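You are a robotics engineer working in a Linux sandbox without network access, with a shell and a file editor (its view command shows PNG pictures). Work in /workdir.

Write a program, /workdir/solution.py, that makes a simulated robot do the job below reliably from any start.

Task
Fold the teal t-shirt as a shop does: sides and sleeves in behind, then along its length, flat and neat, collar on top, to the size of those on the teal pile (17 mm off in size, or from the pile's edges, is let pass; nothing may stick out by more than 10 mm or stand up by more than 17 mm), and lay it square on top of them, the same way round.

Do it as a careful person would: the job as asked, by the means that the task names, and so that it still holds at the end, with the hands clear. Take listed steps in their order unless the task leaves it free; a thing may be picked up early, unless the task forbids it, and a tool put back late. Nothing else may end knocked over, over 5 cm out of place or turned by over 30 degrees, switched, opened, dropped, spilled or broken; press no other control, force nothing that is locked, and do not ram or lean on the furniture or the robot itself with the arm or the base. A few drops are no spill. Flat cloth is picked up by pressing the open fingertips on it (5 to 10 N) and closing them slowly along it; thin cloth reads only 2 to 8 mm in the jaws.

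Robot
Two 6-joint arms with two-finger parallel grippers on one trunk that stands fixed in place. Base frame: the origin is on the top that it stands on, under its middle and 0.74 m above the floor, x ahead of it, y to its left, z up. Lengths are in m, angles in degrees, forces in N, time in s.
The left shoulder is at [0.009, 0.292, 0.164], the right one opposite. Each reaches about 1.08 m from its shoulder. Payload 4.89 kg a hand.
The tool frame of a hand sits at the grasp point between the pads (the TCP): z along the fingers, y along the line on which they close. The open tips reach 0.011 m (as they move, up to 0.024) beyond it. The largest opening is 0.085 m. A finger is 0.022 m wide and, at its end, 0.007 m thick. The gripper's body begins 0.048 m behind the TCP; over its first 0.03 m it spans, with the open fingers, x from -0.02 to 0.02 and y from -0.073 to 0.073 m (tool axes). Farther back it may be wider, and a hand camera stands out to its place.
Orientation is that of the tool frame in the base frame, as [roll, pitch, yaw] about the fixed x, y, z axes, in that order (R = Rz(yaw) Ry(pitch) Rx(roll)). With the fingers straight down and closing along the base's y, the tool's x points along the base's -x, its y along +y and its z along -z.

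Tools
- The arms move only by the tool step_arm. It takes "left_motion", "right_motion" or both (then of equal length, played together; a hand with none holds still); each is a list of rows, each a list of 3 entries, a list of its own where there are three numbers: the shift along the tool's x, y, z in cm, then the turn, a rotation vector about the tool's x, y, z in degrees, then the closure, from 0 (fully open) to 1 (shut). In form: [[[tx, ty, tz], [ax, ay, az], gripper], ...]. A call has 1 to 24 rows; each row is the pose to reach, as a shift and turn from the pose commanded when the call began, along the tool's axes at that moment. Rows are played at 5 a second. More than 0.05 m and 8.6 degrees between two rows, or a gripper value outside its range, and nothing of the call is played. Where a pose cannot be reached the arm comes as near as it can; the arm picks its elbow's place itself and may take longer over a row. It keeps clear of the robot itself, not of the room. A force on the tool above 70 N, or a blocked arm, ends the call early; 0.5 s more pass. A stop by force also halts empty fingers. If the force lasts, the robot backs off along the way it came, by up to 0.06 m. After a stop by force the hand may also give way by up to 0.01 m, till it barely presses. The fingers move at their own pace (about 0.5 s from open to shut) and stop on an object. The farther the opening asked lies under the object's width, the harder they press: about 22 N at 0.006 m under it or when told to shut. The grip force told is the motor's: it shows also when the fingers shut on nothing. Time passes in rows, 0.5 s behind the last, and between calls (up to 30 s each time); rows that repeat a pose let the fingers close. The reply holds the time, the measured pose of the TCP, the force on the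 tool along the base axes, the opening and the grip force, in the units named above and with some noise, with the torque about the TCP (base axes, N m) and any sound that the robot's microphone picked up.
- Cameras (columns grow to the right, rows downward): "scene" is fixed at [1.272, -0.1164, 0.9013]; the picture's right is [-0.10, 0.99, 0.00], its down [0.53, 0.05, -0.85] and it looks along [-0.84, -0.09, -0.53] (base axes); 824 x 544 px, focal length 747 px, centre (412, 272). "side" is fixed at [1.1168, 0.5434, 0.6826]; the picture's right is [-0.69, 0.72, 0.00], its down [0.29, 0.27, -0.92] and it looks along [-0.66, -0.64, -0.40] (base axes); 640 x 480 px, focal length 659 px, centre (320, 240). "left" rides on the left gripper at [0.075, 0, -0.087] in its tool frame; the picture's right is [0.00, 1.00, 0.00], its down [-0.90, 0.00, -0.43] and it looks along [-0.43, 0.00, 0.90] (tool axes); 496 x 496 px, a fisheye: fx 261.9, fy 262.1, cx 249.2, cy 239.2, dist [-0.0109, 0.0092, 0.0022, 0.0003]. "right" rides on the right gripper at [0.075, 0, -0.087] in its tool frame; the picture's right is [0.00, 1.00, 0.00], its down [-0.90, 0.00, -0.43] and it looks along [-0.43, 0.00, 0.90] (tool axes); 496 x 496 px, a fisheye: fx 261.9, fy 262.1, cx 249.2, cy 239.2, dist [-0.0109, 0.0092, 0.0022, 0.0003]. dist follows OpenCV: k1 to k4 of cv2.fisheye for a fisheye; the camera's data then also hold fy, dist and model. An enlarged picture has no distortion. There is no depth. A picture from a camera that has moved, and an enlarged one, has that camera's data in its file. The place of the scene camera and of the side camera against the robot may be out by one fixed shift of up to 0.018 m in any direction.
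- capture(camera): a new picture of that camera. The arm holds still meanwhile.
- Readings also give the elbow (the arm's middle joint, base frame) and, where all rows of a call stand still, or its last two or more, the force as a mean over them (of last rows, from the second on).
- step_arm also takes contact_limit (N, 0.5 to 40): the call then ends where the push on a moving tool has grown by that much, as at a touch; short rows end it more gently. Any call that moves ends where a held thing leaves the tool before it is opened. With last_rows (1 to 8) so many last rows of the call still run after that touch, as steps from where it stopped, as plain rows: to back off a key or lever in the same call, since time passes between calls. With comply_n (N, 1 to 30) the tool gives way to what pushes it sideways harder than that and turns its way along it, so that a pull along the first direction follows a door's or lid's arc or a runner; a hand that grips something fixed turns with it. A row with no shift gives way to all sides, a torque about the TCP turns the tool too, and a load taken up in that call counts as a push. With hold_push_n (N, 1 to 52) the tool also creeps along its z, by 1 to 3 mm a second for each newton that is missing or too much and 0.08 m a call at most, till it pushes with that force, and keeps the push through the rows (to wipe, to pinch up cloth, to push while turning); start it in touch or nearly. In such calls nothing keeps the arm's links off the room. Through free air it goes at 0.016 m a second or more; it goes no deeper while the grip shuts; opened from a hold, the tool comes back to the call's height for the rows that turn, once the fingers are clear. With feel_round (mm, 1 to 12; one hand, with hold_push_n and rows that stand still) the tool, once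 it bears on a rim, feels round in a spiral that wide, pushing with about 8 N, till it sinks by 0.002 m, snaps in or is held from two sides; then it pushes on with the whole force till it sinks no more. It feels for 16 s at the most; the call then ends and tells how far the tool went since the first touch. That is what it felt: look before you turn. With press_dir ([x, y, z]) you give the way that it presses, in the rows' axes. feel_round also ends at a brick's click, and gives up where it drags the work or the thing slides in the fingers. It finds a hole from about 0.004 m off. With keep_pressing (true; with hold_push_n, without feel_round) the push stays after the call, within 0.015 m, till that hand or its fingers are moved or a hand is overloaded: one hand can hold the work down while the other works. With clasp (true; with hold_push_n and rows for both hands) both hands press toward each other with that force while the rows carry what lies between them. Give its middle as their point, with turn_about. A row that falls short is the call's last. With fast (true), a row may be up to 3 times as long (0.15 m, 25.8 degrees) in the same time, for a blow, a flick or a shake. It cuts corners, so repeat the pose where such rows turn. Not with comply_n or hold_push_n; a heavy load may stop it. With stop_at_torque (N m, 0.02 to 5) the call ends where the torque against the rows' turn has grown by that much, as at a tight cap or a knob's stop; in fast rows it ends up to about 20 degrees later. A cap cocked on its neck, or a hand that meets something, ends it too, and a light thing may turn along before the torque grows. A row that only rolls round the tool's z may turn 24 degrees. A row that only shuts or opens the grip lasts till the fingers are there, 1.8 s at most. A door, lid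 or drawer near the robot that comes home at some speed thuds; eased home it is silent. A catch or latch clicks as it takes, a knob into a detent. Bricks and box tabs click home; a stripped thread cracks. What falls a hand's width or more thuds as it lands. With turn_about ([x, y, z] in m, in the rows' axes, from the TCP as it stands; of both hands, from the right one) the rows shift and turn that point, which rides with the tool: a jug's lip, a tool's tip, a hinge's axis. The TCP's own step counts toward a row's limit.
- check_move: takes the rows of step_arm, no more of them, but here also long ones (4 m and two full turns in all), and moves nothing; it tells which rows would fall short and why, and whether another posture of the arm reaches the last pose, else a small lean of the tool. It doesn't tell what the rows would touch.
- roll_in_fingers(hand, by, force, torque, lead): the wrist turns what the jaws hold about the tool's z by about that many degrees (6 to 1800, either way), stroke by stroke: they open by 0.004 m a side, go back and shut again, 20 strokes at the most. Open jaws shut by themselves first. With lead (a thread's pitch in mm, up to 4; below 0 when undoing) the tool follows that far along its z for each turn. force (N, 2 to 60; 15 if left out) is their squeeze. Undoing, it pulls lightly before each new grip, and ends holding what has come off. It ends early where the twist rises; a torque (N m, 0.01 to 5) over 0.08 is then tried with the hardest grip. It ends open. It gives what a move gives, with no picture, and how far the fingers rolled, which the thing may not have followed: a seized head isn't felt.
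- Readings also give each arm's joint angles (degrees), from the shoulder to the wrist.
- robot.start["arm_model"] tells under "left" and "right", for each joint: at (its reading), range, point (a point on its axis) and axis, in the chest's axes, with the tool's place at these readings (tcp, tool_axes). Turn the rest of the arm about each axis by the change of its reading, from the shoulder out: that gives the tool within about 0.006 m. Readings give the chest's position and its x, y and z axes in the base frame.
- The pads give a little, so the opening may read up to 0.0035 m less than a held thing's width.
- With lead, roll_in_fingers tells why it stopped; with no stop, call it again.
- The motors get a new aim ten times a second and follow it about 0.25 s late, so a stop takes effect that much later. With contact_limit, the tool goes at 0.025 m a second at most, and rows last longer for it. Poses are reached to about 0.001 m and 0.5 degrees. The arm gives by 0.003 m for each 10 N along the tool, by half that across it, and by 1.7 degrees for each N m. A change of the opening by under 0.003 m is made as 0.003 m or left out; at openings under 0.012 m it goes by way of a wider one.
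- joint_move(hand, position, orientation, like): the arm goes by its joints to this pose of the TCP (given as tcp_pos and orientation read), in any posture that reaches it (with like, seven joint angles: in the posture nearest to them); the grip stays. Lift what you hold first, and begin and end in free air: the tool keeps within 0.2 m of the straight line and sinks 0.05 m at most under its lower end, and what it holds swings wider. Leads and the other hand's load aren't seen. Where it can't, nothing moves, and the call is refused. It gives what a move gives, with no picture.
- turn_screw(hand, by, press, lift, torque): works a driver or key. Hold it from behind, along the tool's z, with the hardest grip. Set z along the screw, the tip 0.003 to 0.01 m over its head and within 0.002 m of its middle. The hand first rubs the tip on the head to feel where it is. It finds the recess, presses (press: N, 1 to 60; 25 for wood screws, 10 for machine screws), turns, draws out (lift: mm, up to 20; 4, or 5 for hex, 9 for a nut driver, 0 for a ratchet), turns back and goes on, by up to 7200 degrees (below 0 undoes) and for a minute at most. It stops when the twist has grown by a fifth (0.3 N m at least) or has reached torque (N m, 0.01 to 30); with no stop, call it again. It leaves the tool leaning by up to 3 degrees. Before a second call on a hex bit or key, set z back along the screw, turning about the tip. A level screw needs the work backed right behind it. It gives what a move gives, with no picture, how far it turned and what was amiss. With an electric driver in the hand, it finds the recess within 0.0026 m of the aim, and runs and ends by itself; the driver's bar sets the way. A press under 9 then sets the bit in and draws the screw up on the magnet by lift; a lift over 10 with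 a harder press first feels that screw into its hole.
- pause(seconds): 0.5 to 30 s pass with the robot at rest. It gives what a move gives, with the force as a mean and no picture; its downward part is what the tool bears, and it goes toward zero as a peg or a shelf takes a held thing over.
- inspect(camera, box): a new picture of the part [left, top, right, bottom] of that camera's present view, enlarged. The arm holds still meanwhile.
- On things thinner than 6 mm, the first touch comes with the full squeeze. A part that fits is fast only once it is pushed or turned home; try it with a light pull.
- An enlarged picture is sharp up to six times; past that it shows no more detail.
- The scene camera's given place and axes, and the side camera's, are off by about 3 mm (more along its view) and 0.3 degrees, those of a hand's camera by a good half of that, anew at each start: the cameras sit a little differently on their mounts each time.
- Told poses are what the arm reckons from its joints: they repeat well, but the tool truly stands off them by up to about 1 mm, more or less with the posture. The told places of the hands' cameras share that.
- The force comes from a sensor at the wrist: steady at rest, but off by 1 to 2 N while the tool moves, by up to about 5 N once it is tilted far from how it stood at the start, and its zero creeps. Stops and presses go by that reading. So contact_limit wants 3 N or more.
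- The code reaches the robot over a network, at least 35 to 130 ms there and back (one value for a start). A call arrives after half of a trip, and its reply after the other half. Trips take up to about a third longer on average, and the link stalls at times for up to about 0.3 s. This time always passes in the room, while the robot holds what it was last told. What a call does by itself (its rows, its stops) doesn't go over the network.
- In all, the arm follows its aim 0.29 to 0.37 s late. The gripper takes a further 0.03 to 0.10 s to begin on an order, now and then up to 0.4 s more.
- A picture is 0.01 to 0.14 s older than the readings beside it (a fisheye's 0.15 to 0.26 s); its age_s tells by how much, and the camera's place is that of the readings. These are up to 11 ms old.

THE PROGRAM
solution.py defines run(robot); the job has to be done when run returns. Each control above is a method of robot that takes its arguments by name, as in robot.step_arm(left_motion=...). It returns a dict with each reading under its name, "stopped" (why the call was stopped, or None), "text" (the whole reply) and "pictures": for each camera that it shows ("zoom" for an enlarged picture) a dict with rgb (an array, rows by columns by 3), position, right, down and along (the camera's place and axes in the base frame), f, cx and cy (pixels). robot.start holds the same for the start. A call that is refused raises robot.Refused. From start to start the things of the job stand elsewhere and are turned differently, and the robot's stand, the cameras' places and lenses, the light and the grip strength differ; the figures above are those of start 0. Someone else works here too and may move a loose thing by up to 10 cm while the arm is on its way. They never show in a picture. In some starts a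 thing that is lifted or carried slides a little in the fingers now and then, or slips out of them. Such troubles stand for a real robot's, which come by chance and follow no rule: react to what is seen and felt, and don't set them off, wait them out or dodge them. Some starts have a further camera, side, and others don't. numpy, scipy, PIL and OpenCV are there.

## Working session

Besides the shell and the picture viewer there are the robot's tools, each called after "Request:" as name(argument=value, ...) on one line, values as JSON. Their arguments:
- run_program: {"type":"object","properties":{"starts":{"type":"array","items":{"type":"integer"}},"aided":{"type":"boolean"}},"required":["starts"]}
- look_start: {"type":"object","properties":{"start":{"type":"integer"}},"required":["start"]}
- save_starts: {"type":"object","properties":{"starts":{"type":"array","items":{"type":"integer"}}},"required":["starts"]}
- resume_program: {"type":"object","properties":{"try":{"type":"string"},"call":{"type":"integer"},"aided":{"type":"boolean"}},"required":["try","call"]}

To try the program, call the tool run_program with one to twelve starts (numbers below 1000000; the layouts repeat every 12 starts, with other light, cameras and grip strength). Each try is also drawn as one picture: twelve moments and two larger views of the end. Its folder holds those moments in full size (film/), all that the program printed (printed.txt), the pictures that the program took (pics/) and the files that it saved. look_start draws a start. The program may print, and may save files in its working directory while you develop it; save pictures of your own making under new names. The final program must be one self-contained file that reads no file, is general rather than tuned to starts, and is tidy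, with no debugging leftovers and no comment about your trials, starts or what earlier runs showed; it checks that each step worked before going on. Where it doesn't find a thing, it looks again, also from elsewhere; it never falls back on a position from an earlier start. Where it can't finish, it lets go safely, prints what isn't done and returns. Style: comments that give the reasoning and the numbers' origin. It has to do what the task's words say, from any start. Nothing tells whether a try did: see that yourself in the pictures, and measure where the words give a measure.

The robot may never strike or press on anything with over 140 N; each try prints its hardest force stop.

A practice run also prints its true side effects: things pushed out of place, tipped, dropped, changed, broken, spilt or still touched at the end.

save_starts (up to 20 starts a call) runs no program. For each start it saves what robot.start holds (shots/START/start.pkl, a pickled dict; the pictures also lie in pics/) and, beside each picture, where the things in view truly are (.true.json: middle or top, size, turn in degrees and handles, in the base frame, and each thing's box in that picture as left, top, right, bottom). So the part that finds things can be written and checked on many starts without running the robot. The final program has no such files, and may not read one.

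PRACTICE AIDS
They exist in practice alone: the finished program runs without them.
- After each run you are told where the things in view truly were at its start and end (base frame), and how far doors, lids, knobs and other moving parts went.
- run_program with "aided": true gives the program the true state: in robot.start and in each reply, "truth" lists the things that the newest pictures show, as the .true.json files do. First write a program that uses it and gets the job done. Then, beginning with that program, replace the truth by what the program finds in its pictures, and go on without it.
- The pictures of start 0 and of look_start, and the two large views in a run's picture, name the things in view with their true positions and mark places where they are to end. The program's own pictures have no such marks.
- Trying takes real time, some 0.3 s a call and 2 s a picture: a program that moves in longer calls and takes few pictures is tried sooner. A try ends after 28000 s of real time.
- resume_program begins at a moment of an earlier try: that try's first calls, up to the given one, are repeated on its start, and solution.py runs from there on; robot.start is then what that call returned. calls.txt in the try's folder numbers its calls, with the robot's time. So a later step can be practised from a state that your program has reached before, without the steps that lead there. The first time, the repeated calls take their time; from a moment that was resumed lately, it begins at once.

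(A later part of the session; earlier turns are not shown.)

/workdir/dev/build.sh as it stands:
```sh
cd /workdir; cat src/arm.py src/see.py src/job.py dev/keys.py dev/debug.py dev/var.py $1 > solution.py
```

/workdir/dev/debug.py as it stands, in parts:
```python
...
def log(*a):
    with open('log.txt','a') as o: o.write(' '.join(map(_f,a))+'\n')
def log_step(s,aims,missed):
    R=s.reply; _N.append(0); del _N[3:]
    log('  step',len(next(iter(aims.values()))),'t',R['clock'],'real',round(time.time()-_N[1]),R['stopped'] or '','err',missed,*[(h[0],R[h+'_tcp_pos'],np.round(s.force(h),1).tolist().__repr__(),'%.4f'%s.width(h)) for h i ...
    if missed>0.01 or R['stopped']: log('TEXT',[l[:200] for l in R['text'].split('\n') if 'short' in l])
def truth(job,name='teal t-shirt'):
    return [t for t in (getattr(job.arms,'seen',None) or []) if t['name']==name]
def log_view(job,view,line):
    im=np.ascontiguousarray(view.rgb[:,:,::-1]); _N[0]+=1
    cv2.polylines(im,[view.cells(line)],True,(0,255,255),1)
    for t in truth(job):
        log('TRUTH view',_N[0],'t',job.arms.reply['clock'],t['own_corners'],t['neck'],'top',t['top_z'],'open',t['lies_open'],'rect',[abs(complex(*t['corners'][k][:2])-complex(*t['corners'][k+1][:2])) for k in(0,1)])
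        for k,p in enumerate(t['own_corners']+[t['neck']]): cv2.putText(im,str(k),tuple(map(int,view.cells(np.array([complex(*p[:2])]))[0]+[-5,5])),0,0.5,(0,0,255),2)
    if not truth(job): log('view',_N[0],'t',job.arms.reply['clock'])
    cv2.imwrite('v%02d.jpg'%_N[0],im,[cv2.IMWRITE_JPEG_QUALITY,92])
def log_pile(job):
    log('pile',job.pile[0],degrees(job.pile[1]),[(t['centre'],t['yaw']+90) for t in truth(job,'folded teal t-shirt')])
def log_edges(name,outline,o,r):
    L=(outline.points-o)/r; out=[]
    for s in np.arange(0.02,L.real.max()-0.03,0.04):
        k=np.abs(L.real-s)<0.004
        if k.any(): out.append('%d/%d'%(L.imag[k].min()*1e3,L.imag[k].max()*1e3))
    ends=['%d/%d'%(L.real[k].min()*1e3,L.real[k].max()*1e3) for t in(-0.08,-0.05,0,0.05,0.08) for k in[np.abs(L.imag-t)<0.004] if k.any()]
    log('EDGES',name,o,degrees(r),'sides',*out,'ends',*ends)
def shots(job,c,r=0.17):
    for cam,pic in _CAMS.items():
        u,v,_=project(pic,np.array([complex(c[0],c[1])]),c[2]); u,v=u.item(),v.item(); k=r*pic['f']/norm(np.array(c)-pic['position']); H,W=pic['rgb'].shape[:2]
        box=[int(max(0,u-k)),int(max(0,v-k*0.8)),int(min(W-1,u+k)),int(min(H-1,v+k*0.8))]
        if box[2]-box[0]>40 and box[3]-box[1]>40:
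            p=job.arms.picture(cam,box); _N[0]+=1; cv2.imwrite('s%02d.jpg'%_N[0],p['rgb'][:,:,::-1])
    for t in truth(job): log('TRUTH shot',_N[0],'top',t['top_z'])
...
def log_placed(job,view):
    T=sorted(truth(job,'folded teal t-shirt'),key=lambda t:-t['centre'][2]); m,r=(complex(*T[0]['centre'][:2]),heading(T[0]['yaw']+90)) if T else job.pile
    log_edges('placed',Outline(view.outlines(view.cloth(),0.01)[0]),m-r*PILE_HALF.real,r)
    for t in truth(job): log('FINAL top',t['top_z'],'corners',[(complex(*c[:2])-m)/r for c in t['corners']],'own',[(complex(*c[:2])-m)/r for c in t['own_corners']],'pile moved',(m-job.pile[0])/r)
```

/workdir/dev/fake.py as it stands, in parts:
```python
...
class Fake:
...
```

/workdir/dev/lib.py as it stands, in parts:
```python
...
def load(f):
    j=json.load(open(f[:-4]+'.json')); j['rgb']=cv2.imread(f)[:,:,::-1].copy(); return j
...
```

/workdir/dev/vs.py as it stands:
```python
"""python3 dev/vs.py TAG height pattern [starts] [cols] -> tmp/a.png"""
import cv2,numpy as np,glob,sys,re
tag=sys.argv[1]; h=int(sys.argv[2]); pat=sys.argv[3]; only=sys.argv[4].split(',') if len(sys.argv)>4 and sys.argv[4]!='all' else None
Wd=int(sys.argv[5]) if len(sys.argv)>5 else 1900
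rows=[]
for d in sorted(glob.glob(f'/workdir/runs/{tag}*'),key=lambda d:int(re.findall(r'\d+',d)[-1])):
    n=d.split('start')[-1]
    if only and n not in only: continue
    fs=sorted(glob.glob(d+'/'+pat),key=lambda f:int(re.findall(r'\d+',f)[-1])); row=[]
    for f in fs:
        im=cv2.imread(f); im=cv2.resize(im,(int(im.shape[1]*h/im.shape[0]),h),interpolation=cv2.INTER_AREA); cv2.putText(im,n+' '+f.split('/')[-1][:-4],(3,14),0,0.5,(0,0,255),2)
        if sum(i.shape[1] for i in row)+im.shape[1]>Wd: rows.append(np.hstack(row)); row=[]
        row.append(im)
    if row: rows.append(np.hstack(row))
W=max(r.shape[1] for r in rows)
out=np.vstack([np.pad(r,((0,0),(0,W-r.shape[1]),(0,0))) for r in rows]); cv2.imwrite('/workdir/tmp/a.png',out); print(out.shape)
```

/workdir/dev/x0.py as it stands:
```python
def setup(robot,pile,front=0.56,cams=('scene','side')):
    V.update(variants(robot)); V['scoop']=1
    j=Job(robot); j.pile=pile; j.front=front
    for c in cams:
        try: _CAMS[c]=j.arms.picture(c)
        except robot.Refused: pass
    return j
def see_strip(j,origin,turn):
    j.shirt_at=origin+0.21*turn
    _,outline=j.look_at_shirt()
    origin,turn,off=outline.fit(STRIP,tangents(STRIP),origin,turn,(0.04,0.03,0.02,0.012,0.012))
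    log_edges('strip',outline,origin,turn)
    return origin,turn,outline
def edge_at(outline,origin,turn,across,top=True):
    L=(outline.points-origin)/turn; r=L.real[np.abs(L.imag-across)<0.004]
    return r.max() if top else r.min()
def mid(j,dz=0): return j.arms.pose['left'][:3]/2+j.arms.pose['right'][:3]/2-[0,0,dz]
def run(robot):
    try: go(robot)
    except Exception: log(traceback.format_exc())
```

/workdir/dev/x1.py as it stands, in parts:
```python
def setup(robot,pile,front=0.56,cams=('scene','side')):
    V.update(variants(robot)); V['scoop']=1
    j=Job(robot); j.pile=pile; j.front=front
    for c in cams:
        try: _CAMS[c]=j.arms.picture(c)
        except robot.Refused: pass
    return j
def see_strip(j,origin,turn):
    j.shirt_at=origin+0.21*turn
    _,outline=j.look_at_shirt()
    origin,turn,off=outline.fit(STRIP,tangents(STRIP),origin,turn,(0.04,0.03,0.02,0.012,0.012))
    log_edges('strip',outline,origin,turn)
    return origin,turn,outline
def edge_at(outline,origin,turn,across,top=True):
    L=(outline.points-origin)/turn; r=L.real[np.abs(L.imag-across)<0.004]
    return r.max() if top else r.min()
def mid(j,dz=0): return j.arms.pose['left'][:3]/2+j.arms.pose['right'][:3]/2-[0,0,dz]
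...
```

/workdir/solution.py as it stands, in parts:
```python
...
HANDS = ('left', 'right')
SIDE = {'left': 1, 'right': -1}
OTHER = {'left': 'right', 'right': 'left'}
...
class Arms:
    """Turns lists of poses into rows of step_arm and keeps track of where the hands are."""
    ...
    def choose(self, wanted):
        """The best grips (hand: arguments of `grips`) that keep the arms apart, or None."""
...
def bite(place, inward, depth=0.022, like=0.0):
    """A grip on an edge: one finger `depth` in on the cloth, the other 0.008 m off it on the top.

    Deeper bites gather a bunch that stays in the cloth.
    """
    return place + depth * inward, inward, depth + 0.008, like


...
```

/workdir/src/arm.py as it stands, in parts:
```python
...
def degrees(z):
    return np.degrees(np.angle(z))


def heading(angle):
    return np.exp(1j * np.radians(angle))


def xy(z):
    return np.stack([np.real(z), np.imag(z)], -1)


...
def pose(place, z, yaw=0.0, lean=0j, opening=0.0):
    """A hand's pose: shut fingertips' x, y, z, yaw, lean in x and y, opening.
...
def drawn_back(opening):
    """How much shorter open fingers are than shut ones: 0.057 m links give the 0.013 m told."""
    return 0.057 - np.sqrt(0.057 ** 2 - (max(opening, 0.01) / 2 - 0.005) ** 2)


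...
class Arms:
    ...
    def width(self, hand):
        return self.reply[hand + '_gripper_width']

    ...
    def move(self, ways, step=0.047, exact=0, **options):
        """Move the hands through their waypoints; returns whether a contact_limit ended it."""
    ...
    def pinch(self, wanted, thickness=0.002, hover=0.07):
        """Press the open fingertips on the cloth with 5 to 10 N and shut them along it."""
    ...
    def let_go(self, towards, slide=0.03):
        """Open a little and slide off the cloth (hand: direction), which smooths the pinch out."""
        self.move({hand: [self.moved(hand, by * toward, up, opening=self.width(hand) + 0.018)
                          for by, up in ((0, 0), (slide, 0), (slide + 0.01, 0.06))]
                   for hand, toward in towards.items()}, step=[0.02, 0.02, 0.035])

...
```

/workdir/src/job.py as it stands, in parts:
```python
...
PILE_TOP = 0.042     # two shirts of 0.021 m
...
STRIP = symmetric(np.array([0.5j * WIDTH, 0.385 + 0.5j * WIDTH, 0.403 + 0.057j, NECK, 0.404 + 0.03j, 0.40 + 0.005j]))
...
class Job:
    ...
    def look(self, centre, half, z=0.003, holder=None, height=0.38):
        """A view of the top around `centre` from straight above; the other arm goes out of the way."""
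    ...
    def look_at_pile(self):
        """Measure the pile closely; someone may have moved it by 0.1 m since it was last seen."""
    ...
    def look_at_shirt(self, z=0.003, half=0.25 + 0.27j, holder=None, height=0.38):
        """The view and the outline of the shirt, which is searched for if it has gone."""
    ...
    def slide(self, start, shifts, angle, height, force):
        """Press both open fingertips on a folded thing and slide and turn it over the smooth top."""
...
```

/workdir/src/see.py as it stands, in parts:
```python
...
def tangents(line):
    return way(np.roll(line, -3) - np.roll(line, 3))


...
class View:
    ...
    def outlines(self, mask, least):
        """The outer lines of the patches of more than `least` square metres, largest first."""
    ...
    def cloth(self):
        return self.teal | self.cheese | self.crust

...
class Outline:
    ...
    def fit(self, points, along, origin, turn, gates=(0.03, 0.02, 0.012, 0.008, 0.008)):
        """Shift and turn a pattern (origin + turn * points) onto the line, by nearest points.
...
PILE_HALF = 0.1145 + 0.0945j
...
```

View /workdir/tmp/a.png

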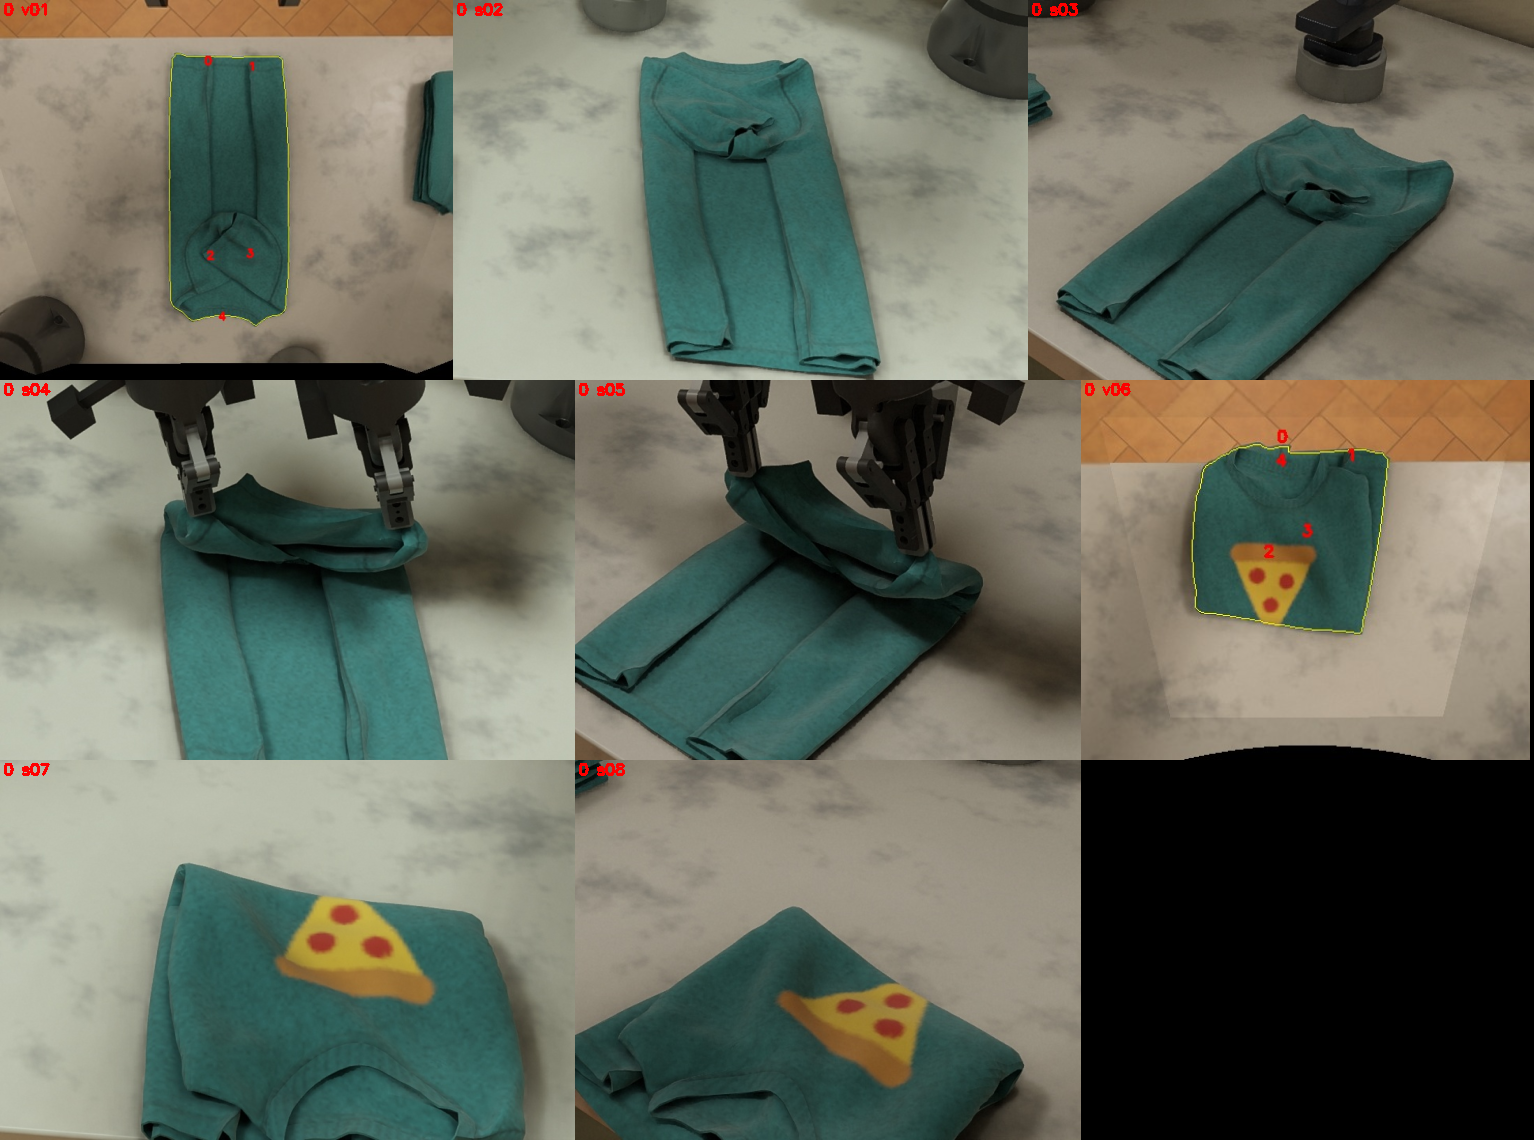

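```bash
cd /workdir && cat dev/fake.py | head -30; cat > dev/t8.py <<'E'
import os; os.chdir('/workdir/tmp')
exec(open('/workdir/solution.py').read()); exec(open('/workdir/dev/fake.py').read())
a=Arms(Fake(0))
for X in(0.30,0.34,0.38):
  for near in HANDS:
    print('X',X,'near',near)
    for y in(0.25,0.15,0.05,-0.05,-0.15,-0.25,-0.3):
        far=OTHER[near]
        w={near:bite(X-0.07+1j*y,1j,like=0),far:bite(X+0.07+1j*y,1j,like=-180*SIDE[far])}
        c=a.choose(w)
        print('  ',y,None if c is None else {h:np.round(p[3:6]).tolist() for h,p in c.items()})
E
python3 dev/t8.py
```

```text
"""kinematic stand-in for the robot: checks that the code runs and that rows are legal"""
import pickle,sys,numpy as np,os
from scipy.spatial.transform import Rotation as Rot
class Fake:
    class Refused(Exception): pass
    def __init__(s,n):
        s.start=pickle.load(open(f'/workdir/shots/{n}/start.pkl','rb')); s.state={k:v for k,v in s.start.items() if k!='pictures'}; s.state['stopped']=None; s.state['text']=''
    def step_arm(s,**k):
        n=0
        for h in('left','right'):
            rows=k.get(h+'_motion')
            if not rows: continue
            n=len(rows); assert 1<=n<=24
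            a=np.array([[0,0,0]]+[r[0] for r in rows]); assert np.linalg.norm(np.diff(a,axis=0),axis=1).max()<=5.0001
            R=Rot.from_euler('xyz',s.state[h+'_orientation'],degrees=True)
            s.state[h+'_tcp_pos']=(np.array(s.state[h+'_tcp_pos'])+R.apply(np.array(rows[-1][0])/100)).tolist()
            s.state[h+'_orientation']=(R*Rot.from_rotvec(rows[-1][1],degrees=True)).as_euler('xyz',degrees=True).tolist()
            s.state[h+'_contact_force']=[0,0,7.]
        s.state['clock']+=0.2*n+0.6
        return dict(s.state)
    def capture(s,camera): return dict(pictures={camera:s.start['pictures'].get(camera)})
    def inspect(s,camera,box): return s.capture(camera)
X 0.3 near left
   0.25 {'left': [0.0, -18.0, 0.0], 'right': [170.0, -18.0, 3.0]}
   0.15 {'left': [0.0, 0.0, 0.0], 'right': [180.0, -6.0, 0.0]}
   0.05 {'left': [0.0, 0.0, 0.0], 'right': [180.0, -6.0, 0.0]}
   -0.05 {'left': [0.0, 6.0, 0.0], 'right': [180.0, -6.0, 0.0]}
   -0.15 {'left': [0.0, 6.0, 0.0], 'right': [170.0, -12.0, 2.0]}
   -0.25 {'left': [0.0, 0.0, 0.0], 'right': [10.0, -18.0, -3.0]}
   -0.3 {'left': [10.0, -6.0, -1.0], 'right': [20.0, -23.0, -8.0]}
X 0.3 near right
   0.25 {'left': [-10.0, -24.0, 4.0], 'right': [10.0, 0.0, 0.0]}
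   0.15 {'left': [-170.0, -12.0, -2.0], 'right': [0.0, 6.0, 0.0]}
   0.05 {'left': [-180.0, -6.0, -0.0], 'right': [0.0, 6.0, 0.0]}
   -0.05 {'left': [-180.0, -6.0, -0.0], 'right': [0.0, 0.0, 0.0]}
   -0.15 {'left': [-180.0, 0.0, -0.0], 'right': [0.0, 6.0, 0.0]}
   -0.25 {'left': [-180.0, -18.0, -0.0], 'right': [0.0, -12.0, 0.0]}
   -0.3 {'left': [-180.0, -18.0, -0.0], 'right': [-10.0, -18.0, 3.0]}
X 0.34 near left
   0.25 {'left': [0.0, -6.0, 0.0], 'right': [180.0, -12.0, 0.0]}
   0.15 {'left': [0.0, 6.0, 0.0], 'right': [180.0, -0.0, 0.0]}
   0.05 {'left': [0.0, 0.0, 0.0], 'right': [180.0, -6.0, 0.0]}
   -0.05 {'left': [0.0, 6.0, 0.0], 'right': [180.0, -6.0, 0.0]}
   -0.15 {'left': [0.0, 12.0, 0.0], 'right': [170.0, -6.0, 1.0]}
   -0.25 {'left': [0.0, 12.0, 0.0], 'right': [160.0, -6.0, 2.0]}
   -0.3 {'left': [0.0, 6.0, 0.0], 'right': [10.0, -12.0, -2.0]}
X 0.34 near right
   0.25 {'left': [-10.0, -6.0, 1.0], 'right': [0.0, 12.0, 0.0]}
   0.15 {'left': [-170.0, -12.0, -2.0], 'right': [0.0, 6.0, 0.0]}
   0.05 {'left': [-180.0, -6.0, -0.0], 'right': [0.0, 6.0, 0.0]}
   -0.05 {'left': [-180.0, 0.0, -0.0], 'right': [0.0, 6.0, 0.0]}
   -0.15 {'left': [-180.0, -6.0, -0.0], 'right': [0.0, 0.0, 0.0]}
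   -0.25 {'left': [-180.0, -12.0, -0.0], 'right': [0.0, -6.0, 0.0]}
   -0.3 {'left': [-180.0, -12.0, -0.0], 'right': [0.0, -6.0, 0.0]}
X 0.38 near left
   0.25 {'left': [0.0, 0.0, 0.0], 'right': [180.0, -6.0, 0.0]}
   0.15 {'left': [0.0, 0.0, 0.0], 'right': [180.0, -6.0, 0.0]}
   0.05 {'left': [0.0, 6.0, 0.0], 'right': [180.0, -0.0, 0.0]}
   -0.05 {'left': [0.0, 6.0, 0.0], 'right': [180.0, -6.0, 0.0]}
   -0.15 {'left': [0.0, 12.0, 0.0], 'right': [170.0, -6.0, 1.0]}
   -0.25 {'left': [0.0, 12.0, 0.0], 'right': [160.0, -6.0, 2.0]}
   -0.3 {'left': [0.0, 12.0, 0.0], 'right': [10.0, -6.0, -1.0]}
X 0.38 near right
   0.25 {'left': [-160.0, 6.0, 2.0], 'right': [10.0, 24.0, 4.0]}
   0.15 {'left': [-170.0, -6.0, -1.0], 'right': [0.0, 12.0, 0.0]}
   0.05 {'left': [-180.0, -6.0, -0.0], 'right': [0.0, 6.0, 0.0]}
   -0.05 {'left': [-180.0, -6.0, -0.0], 'right': [0.0, 6.0, 0.0]}
   -0.15 {'left': [-180.0, 0.0, -0.0], 'right': [0.0, 6.0, 0.0]}
   -0.25 {'left': [-180.0, -6.0, -0.0], 'right': [0.0, 0.0, 0.0]}
   -0.3 {'left': [-180.0, -6.0, -0.0], 'right': [0.0, 0.0, 0.0]}
```

```bash
cd /workdir && cat >> dev/x0.py <<'E'
def hands_across(j,u,near):
    """hand -> unit direction across (complex) for pair one behind the other"""
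    n=1j*u*np.sign((1j*u).real)
    return {near:-n,OTHER[near]:n}
def likes(near): return {near:0.,OTHER[near]:-180.*SIDE[OTHER[near]]}
def path(j,base,u,pts,**k):
    a=j.arms
    a.move({h:[np.r_[xy(base[h]+u*s),z,a.pose[h][3:]] for s,z in pts] for h in HANDS},**k)
def log_pile_truth(j): log('PILE',[(t['centre'],t['yaw']+90) for t in truth(j,'folded teal t-shirt')])
def to_station(j,o,t,P,u):
    c=o+0.23*t; goal=P-u*(PILE_HALF.real+0.04+0.23)
    j.slide(c,[goal-c],degrees(-u/t),0.012,4)
    rest=P-j.pile[0]
    j.slide(j.pile[0],[rest],degrees(u/j.pile[1]),PILE_TOP+0.006,5)
    j.pile=(P,u); j.look_at_pile()
    return see_strip(j,goal+0.23*u,-u)
def drag_up(j,o,t,outline,near,G=0.07,pts=((-0.02,0.08),(0.03,0.18),(0.06,0.215)),end=0.18):
    a=j.arms; P,u=j.pile; n=hands_across(j,t,near); L=likes(near)
    a.pinch({h:bite(o+t*edge_at(outline,o,t,(G*n[h]/t).imag,False)+G*n[h],t,like=L[h]) for h in HANDS},0.004)
    n=hands_across(j,u,near); base={h:P-u*PILE_HALF.real+G*n[h] for h in HANDS}
    path(j,base,u,pts,step=0.025)
    shots(j,mid(j,0.1),0.25)
    path(j,base,u,[(end,PILE_TOP+0.008)],step=0.02)
    a.let_go(dict.fromkeys(HANDS,u),0.018)
def over(j,near,G=0.075,pts=((-0.13,0.1),(0.0,0.17),(0.08,0.15)),end=0.0,z=0.018):
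    a=j.arms; P,u=j.pile; L=likes(near)
    j.shirt_at=P-u*0.2
    view,outline=j.look_at_shirt(); log_pile_truth(j)
    shots(j,(*xy(P-u*0.1),0.03),0.25)
    top=STRIP.real>0.3
    neck=((outline.points-P)/-u).real.max()
    o,t,off=outline.fit(STRIP[top],tangents(STRIP)[top],P-u*(neck-0.415),-u)
    log_edges('foot',outline,o,t); log('neck from edge',neck-PILE_HALF.real)
    n=hands_across(j,t,near); tip=((outline.points-o)/t).real.max()
    E={h:edge_at(outline,o,t,(G*n[h]/t).imag) for h in HANDS}
    a.pinch({h:bite(o+t*E[h]+G*n[h],-t,0.024,like=L[h]) for h in HANDS},0.004)
    n=hands_across(j,u,near); base={h:P-u*PILE_HALF.real+G*n[h] for h in HANDS}
    path(j,base,u,pts,step=0.025)
    shots(j,mid(j,0.08),0.2)
    path(j,base,u,[(2*PILE_HALF.real-0.028+end,PILE_TOP+z)],step=0.02)
    a.let_go(dict.fromkeys(HANDS,u),0.018)
    final(j)
def final(j):
    view=j.look(j.pile[0],0.16+0.16j,PILE_TOP+0.012,height=0.3)
    log_view(j,view,view.outlines(view.cloth(),0.01)[0]); log_placed(j,view)
    shots(j,(*xy(j.pile[0]),0.05))
E
cat dev/x0.py > dev/x1.py; cat >> dev/x1.py <<'E'
def go(robot):
    j=setup(robot,(0.38-0.281j,-1+0j)); a=j.arms
    o,t,outline=see_strip(j,0.517+0.11j,-1+0j)
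    o,t,outline=to_station(j,o,t,0.35-0.14j,-1j)
    shots(j,(*xy(o+0.21*t),0.01),0.25)
    drag_up(j,o,t,outline,'right')
    over(j,'right')
E
sh dev/build.sh dev/x1.py
```

```text
(no output)
```

Request:
resume_program(try="022_start0", call=91, aided=true)

```text
start 0: the program ran to its end; ended at 257 s after 56 calls; force stops 0; side effects: shirt pile was pushed out of place; picture: runs/025_start0/film.png
truly, at the start (base frame, m): teal t-shirt middle [0.191, -0.082, 0.032], its own corners (two of the hem, then the upper outer ends) [[0.268, -0.042, 0.002], [0.2, -0.083, 0.002], [0.115, -0.002, 0.001], [0.268, -0.136, 0.001]], the middle of its top edge [0.097, -0.083, 0.002], 21% lying open; folded teal t-shirt middle [0.38, -0.281, 0.031], turned 90.0 degrees; folded teal t-shirt middle [0.37, -0.284, 0.01], turned 87.0 degrees
truly, at the end (base frame, m): teal t-shirt middle [0.352, -0.13, 0.056], its own corners (two of the hem, then the upper outer ends) [[0.37, -0.233, 0.051], [0.299, -0.22, 0.053], [0.374, -0.097, 0.046], [0.322, -0.126, 0.059]], the middle of its top edge [0.362, -0.229, 0.073], 27% lying open; folded teal t-shirt middle [0.35, -0.156, 0.031], turned 171.0 degrees; folded teal t-shirt middle [0.341, -0.165, 0.01], turned 169.0 degrees
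```

```bash
cd /workdir; grep -vE '^  step' runs/025_start0/log.txt | cut -c1-250; python3 dev/vs.py 025 330 '[sv][0-9]*.jpg' 0 2000
```

```text
TRUTH view 1 t 177.4 ((0.519 0.140 0.012) (0.509 0.068 0.018) (0.201 0.137 0.014) (0.204 0.072 0.009)) (0.101 0.117 0.002) top 0.037 open 0.540 rect (0.171 0.434)
EDGES strip 0.516+0.107j -179.7 sides -93/90 -94/93 -95/96 -96/97 -96/98 -97/96 -95/97 -96/97 -97/97 -94/93 ends -14/407 -10/420 -9/414 -9/427 -8/413
pile 0.356-0.138j -95.6 (((0.351 -0.140 0.031) 264.0) ((0.345 -0.148 0.010) 262.0))
TRUTH view 2 t 207.8 ((0.421 0.029 0.011) (0.345 0.025 0.018) (0.358 0.323 0.014) (0.296 0.303 0.008)) (0.313 0.414 0.002) top 0.036 open 0.520 rect (0.419 0.151)
EDGES strip 0.392+0.018j 101.9 sides -92/93 -94/96 -96/96 -96/97 -97/96 -99/94 -97/90 -97/100 -95/98 -90/98 ends -8/394 -4/412 -1/401 0/414 1/397
TRUTH shot 4 top 0.036
pinched ((left 0.004 7.200) (right 0.003 7.100))
TRUTH shot 6 top 0.227
TRUTH view 7 t 233.5 ((0.370 -0.220 0.057) (0.302 -0.207 0.060) (0.386 0.089 0.014) (0.322 0.090 0.008)) (0.373 0.191 0.002) top 0.060 open 0.540 rect (0.151 0.400)
PILE (((0.351 -0.145 0.031) 263.0))
TRUTH shot 9 top 0.060
EDGES foot 0.320-0.208j 83.5 sides -107/88 -102/93 -100/96 -96/96 -91/94 ends 202/394 202/410 201/400 200/412 199/394
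neck from edge 0.229
pinched ((left 0.004 8.600) (right 0.003 6.500))
TRUTH shot 11 top 0.157
TRUTH view 12 t 256.7 ((0.370 -0.233 0.051) (0.299 -0.220 0.053) (0.374 -0.097 0.046) (0.322 -0.126 0.059)) (0.362 -0.229 0.073) top 0.094 open 0.270 rect (0.192 0.177)
EDGES placed 0.368-0.043j -99.0 sides -106/89 -101/97 -97/97 -92/100 -90/99 ends 5/195 -3/207 -8/202 -12/212 -14/197
FINAL top 0.094 corners (-0.119+0.084j -0.099-0.107j 0.078-0.094j 0.069+0.097j) own (0.073+0.032j 0.071-0.040j -0.062+0.014j -0.025-0.032j) pile moved 0.015-0.001j
TRUTH shot 14 top 0.094
(1320, 1831, 3)
```

View /workdir/tmp/a.png

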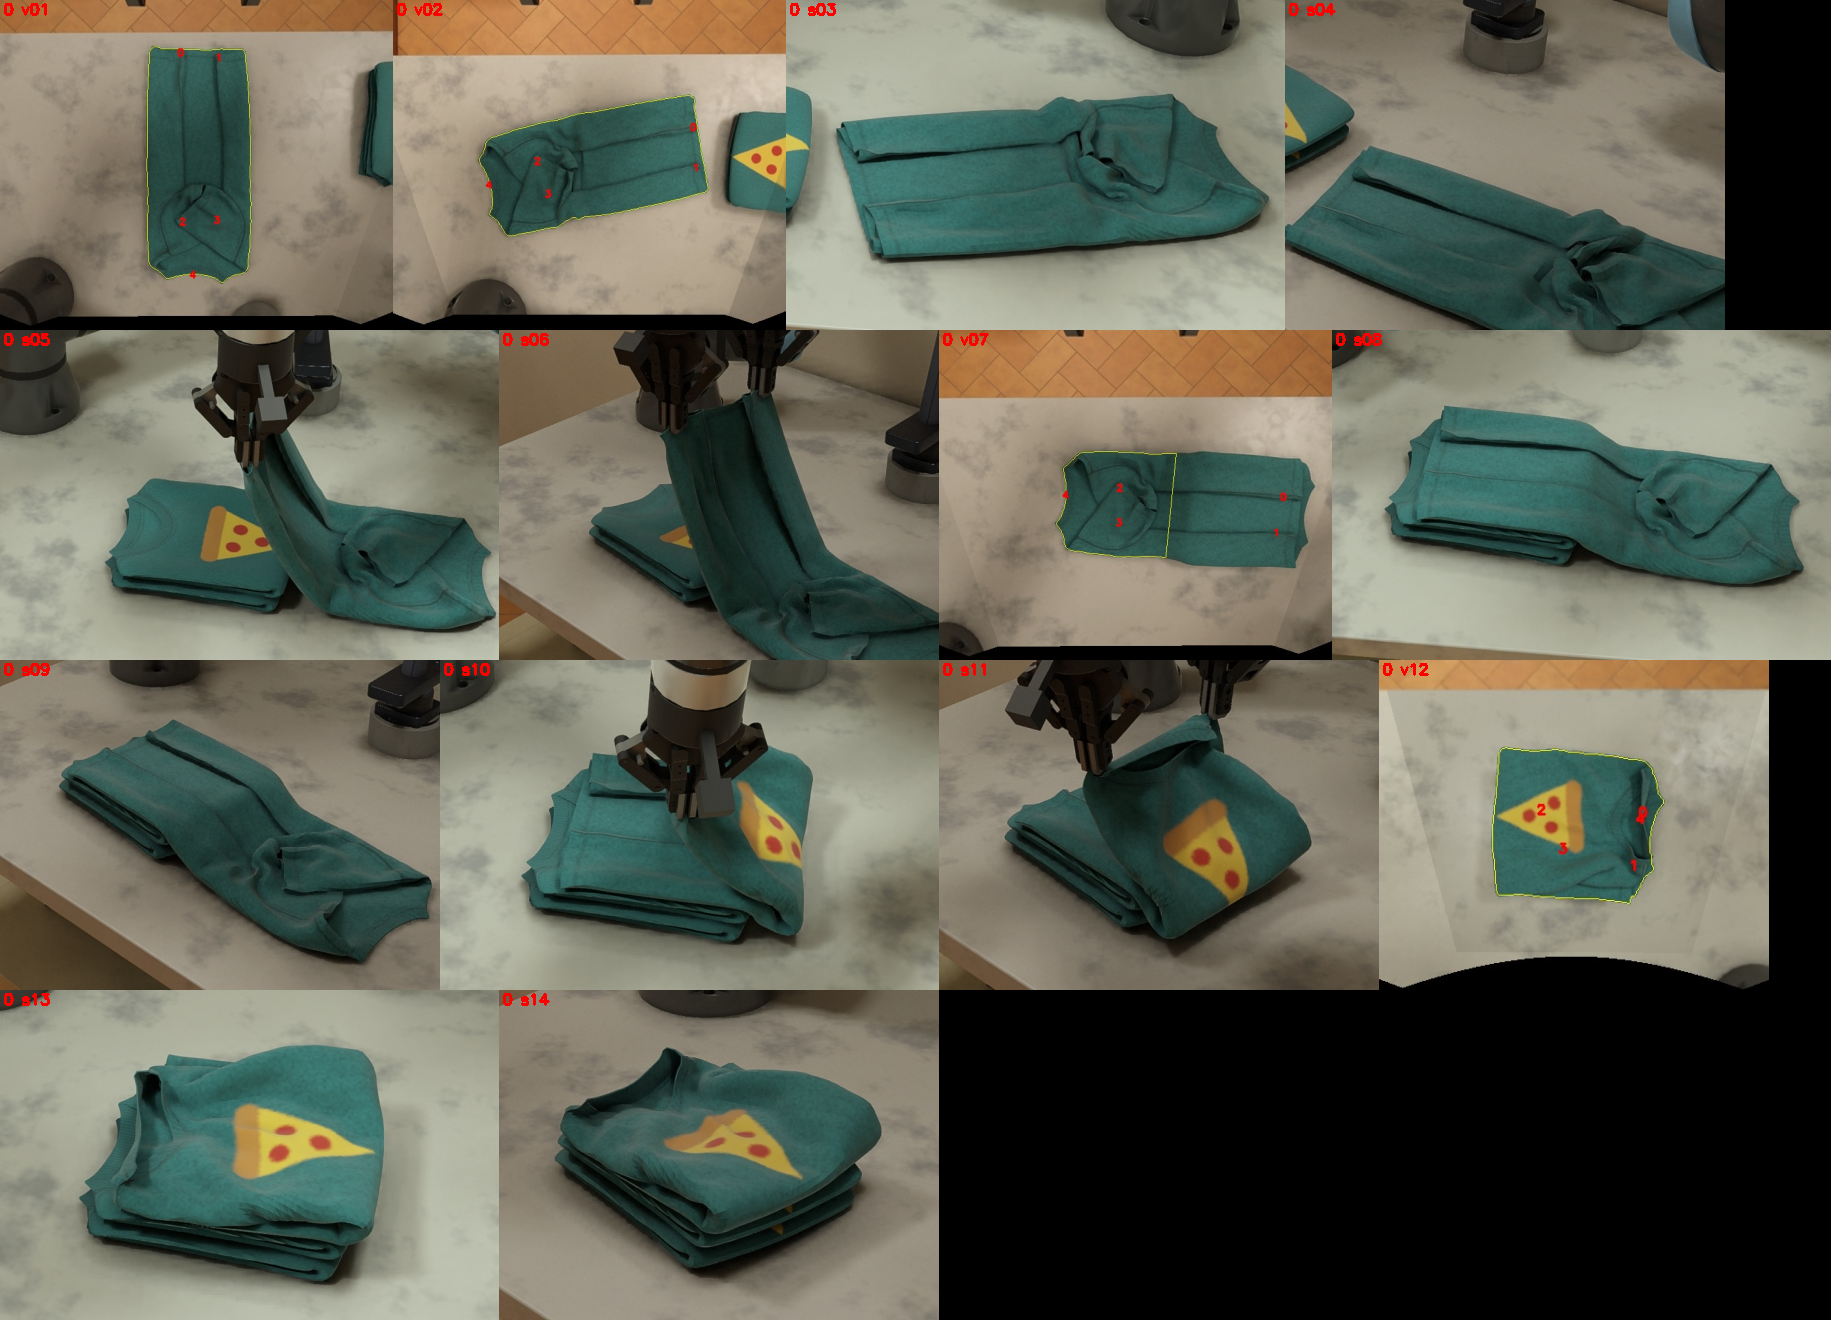

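```bash
cd /workdir && awk '{printf "%s:%s:%s ", $1,$2,substr($4,1,4)}' runs/025_start0/calls.txt | tail -c 1200; echo; grep '  step' runs/025_start0/log.txt | tail -14 | cut -c1-200; python3 - <<'E'
import pickle
s=pickle.load(open('/workdir/shots/0/start.pkl','rb'))
import json,glob
for f in glob.glob('/workdir/shots/0/pics/*scene*.true.json'): print(open(f).read()[:1800])
E
```

```text
tep 66:120.2:capt 67:120.3:insp 68:124.6:step 69:125.6:step 70:127.4:step 71:130.6:step 72:132.2:step 73:137.8:step 74:137.9:capt 75:138.1:insp 76:143.1:step 77:144.1:step 78:145.0:step 79:146.8:step 80:150.0:step 81:152.1:step 82:156.1:step 83:156.2:capt 84:156.2:insp 85:159.9:step 86:160.9:step 87:162.0:step 88:164.4:step 89:167.6:step 90:169.6:step 91:173.0:step 92:173.1:capt 93:173.2:capt 94:177.4:step 95:177.5:capt 96:177.7:insp 97:178.8:step 98:182.1:step 99:183.1:step 100:184.1:step 101:187.1:step 102:188.2:step 103:190.6:step 104:193.8:step 105:194.8:step 106:195.7:step 107:196.7:step 108:197.7:step 109:200.7:step 110:201.9:step 111:204.5:step 112:204.6:capt 113:204.7:insp 114:207.8:step 115:207.9:capt 116:208.0:insp 117:208.2:insp 118:208.3:insp 119:214.1:step 120:215.1:step 121:216.1:step 122:218.5:step 123:221.7:step 124:221.8:insp 125:222.0:insp 126:225.0:step 127:226.6:step 128:232.2:step 129:233.5:step 130:233.6:capt 131:233.8:insp 132:234.0:insp 133:234.1:insp 134:239.7:step 135:240.7:step 136:241.7:step 137:243.4:step 138:247.2:step 139:247.3:insp 140:247.5:insp 141:249.9:step 142:251.7:step 143:256.7:step 144:256.8:capt 145:256.9:insp 146:257.1:insp 147:257.2:insp 
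  step 5 t 218.5 real 121  err 0.003 (l (0.459 0.050 0.028) [1.2, -2.1, 7.8] 0.0036) (r (0.317 0.026 0.029) [1.1, -1.8, 8.4] 0.0032)
  step 12 t 221.7 real 138  err 0.003 (l (0.429 -0.092 0.236) [-0.3, -0.5, -0.2] 0.0032) (r (0.285 -0.080 0.238) [0.9, 0.5, 0.4] 0.0032)
  step 11 t 225.0 real 160  err 0.003 (l (0.417 -0.211 0.072) [-0.3, 0.8, 1.3] 0.0032) (r (0.273 -0.199 0.074) [1.0, 0.6, 1.0] 0.0032)
  step 4 t 226.6 real 171  err 0.004 (l (0.416 -0.237 0.131) [-0.2, 0.0, -0.4] 0.0213) (r (0.273 -0.225 0.133) [-0.3, -0.2, 0.4] 0.0213)
  step 24 t 232.2 real 176  err 0.003 (l (0.448 0.017 0.374) [0.4, -0.6, -0.3] 0.0405) (r (0.407 -0.480 0.312) [0.3, -0.2, 0.4] 0.0405)
  step 3 t 233.5 real 178  err 0.002 (l (0.453 0.058 0.402) [0.1, -0.4, 0.0] 0.0405) (r (0.418 -0.500 0.324) [0.2, 0.3, 0.6] 0.0405)
  step 23 t 239.7 real 191  err 0.002 (l (0.439 0.174 0.042) [-0.1, -0.3, 0.2] 0.0325) (r (0.286 0.187 0.042) [0.5, 0.5, 0.9] 0.0325)
  step 1 t 240.7 real 197  err 0.002 (l (0.440 0.174 0.028) [-1.2, 0.0, 3.6] 0.0325) (r (0.286 0.188 0.029) [0.4, 0.5, 3.3] 0.0325)
  step 1 t 241.7 real 203  err 0.003 (l (0.440 0.174 0.028) [-2.5, -0.1, 7.5] 0.0329) (r (0.287 0.188 0.029) [0.1, -0.2, 7.7] 0.0329)
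  step 5 t 243.4 real 216  err 0.003 (l (0.444 0.160 0.029) [-1.7, 2.6, 8.8] 0.0036) (r (0.285 0.172 0.029) [1.1, 1.9, 7.4] 0.0029)
  step 15 t 247.2 real 240  err 0.003 (l (0.437 -0.112 0.171) [-0.8, 0.3, 0.1] 0.0032) (r (0.278 -0.098 0.174) [1.3, 0.2, 0.1] 0.0025)
  step 8 t 249.9 real 262  err 0.003 (l (0.424 -0.231 0.081) [-0.4, 1.3, 1.6] 0.0036) (r (0.267 -0.218 0.084) [0.4, 1.0, 1.2] 0.0029)
  step 4 t 251.7 real 275  err 0.003 (l (0.422 -0.260 0.141) [-0.1, -0.1, -0.3] 0.0217) (r (0.268 -0.243 0.144) [-0.9, -0.4, -0.1] 0.0207)
  step 21 t 256.7 real 280  err 0.001 (r (0.432 -0.140 0.324) [0.1, 0.0, 0.5] 0.0409) (l (0.420 0.501 0.323) [-0.1, -0.6, 0.3] 0.0405)
{"time_s": 0.0, "things": [{"name": "teal t-shirt", "centre": [0.191, -0.082, 0.032], "corners": [[0.291, -0.052, 0.011], [0.108, 0.011, 0.012], [0.08, -0.097, 0.006], [0.29, -0.152, 0.004]], "top_z": 0.108, "own_corners": [[0.268, -0.042, 0.002], [0.2, -0.083, 0.002], [0.115, -0.002, 0.001], [0.268, -0.136, 0.001]], "lies_open": 0.21, "neck": [0.097, -0.083, 0.002], "box": [443, 318, 545, 413]}, {"name": "folded teal t-shirt", "centre": [0.38, -0.281, 0.031], "size": [0.189, 0.229, 0.021], "yaw": 90.0, "tilt": 0, "foot_top_z": [0.021, 0.042], "box": [305, 380, 428, 481]}, {"name": "folded teal t-shirt", "centre": [0.37, -0.284, 0.01], "size": [0.189, 0.229, 0.021], "yaw": 87.0, "tilt": 0, "foot_top_z": [-0.002, 0.022], "box": [300, 407, 426, 488]}]}
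```

```bash
cd /workdir && python3 - <<'E'
s=open('dev/debug.py').read()
s=s.replace("""'%.4f'%s.width(h)) for h in aims])""","""'%.4f'%s.width(h)) for h in aims],'top',[t['top_z'] for t in R.get('truth') or [] if t['name']=='teal t-shirt'])""")
open('dev/debug.py','w').write(s)
E
cat dev/x0.py > dev/x1.py; cat >> dev/x1.py <<'E'
def go(robot):
    j=setup(robot,(0.35-0.156j,heading(261))); a=j.arms; P,u=j.pile
    h='right'
    def at(s,c,z,yaw=90,op=0.085,lean=0j): return pose(P+u*(s+1j*c),z-drawn_back(op),yaw+degrees(u)+90,lean,op)
    # stroke the collar out
    a.move({h:[at(0.03,0,0.13),at(0.03,0,0.068),at(0.07,0,0.062),at(0.125,0,0.058),at(0.13,0,0.12)]},step=[0.047,0.03,0.02,0.02,0.04])
    shots(j,(*xy(P),0.05))
    for s,c in((-0.095,0.04),(-0.095,-0.04),(-0.02,0.04),(-0.02,-0.04)):
        a.move({h:[at(s,c,0.12),at(s,c,0.058)]},step=[0.047,0.02])
        a.move({h:at(s,c,0.12)})
        shots(j,(*xy(P),0.05))
    final(j)
E
sh dev/build.sh dev/x1.py
```

```text
(no output)
```

Request:
resume_program(try="025_start0", call=143, aided=true)

```text
start 0: the program ran to its end; ended at 280 s after 26 calls; force stops 0; side effects: shirt pile was pushed out of place; picture: runs/026_start0/film.png
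truly, at the start (base frame, m): teal t-shirt middle [0.191, -0.082, 0.032], its own corners (two of the hem, then the upper outer ends) [[0.268, -0.042, 0.002], [0.2, -0.083, 0.002], [0.115, -0.002, 0.001], [0.268, -0.136, 0.001]], the middle of its top edge [0.097, -0.083, 0.002], 21% lying open; folded teal t-shirt middle [0.38, -0.281, 0.031], turned 90.0 degrees; folded teal t-shirt middle [0.37, -0.284, 0.01], turned 87.0 degrees
truly, at the end (base frame, m): teal t-shirt middle [0.351, -0.141, 0.055], its own corners (two of the hem, then the upper outer ends) [[0.369, -0.233, 0.054], [0.301, -0.22, 0.054], [0.372, -0.101, 0.046], [0.321, -0.134, 0.059]], the middle of its top edge [0.35, -0.279, 0.042], 29% lying open; folded teal t-shirt middle [0.35, -0.156, 0.031], turned 171.0 degrees; folded teal t-shirt middle [0.341, -0.165, 0.01], turned 169.0 degrees
```

```bash
cd /workdir; cat runs/026_start0/log.txt | cut -c1-200; python3 dev/vs.py 026 300 '[sv][0-9]*.jpg' 0 1900
```

```text
  step 21 t 261.9 real 308  err 0.000 (r (0.330 -0.284 0.130) [0.3, 0.1, 0.2] 0.0851) top (0.091)
TRUTH shot 2 top 0.091
  step 9 t 264.8 real 320  err 0.001 (r (0.405 -0.068 0.069) [0.2, -0.3, 1.1] 0.0851) top (0.091)
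  step 2 t 266.0 real 327  err 0.001 (r (0.405 -0.068 0.131) [-0.2, 0.1, 0.2] 0.0851) top (0.091)
TRUTH shot 4 top 0.091
  step 6 t 268.2 real 334  err 0.001 (r (0.325 -0.056 0.069) [0.0, -0.1, 1.3] 0.0851) top (0.084)
  step 2 t 269.4 real 341  err 0.001 (r (0.325 -0.056 0.130) [0.1, 0.0, 0.3] 0.0851) top (0.086)
TRUTH shot 6 top 0.086
  step 7 t 271.8 real 349  err 0.001 (r (0.393 -0.142 0.068) [0.0, 0.4, 0.9] 0.0851) top (0.086)
  step 2 t 273.0 real 356  err 0.000 (r (0.392 -0.143 0.130) [0.3, 0.1, 0.0] 0.0851) top (0.086)
TRUTH shot 8 top 0.086
  step 6 t 275.2 real 364  err 0.001 (r (0.314 -0.130 0.069) [-0.1, -0.2, 1.1] 0.0851) top (0.080)
  step 2 t 276.4 real 372  err 0.001 (r (0.314 -0.131 0.130) [0.3, 0.4, 0.1] 0.0851) top (0.082)
TRUTH shot 10 top 0.082
  step 11 t 279.6 real 377  err 0.001 (r (0.430 -0.157 0.324) [0.2, 0.2, 0.1] 0.0401) top (0.082)
TRUTH view 11 t 279.6 ((0.369 -0.233 0.054) (0.301 -0.220 0.054) (0.372 -0.101 0.046) (0.321 -0.134 0.059)) (0.350 -0.279 0.042) top 0.082 open 0.290 rect (0.191 0.176)
EDGES placed 0.368-0.043j -99.0 sides -103/89 -99/94 -97/99 -91/98 -89/96 ends 13/196 9/215 2/229 2/231 0/232
FINAL top 0.082 corners (-0.104+0.085j -0.097-0.106j 0.079-0.094j 0.123+0.070j) own (0.073+0.031j 0.071-0.038j -0.058+0.013j -0.017-0.032j) pile moved -0.000-0.000j
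TRUTH shot 13 top 0.082
(1200, 1708, 3)
```

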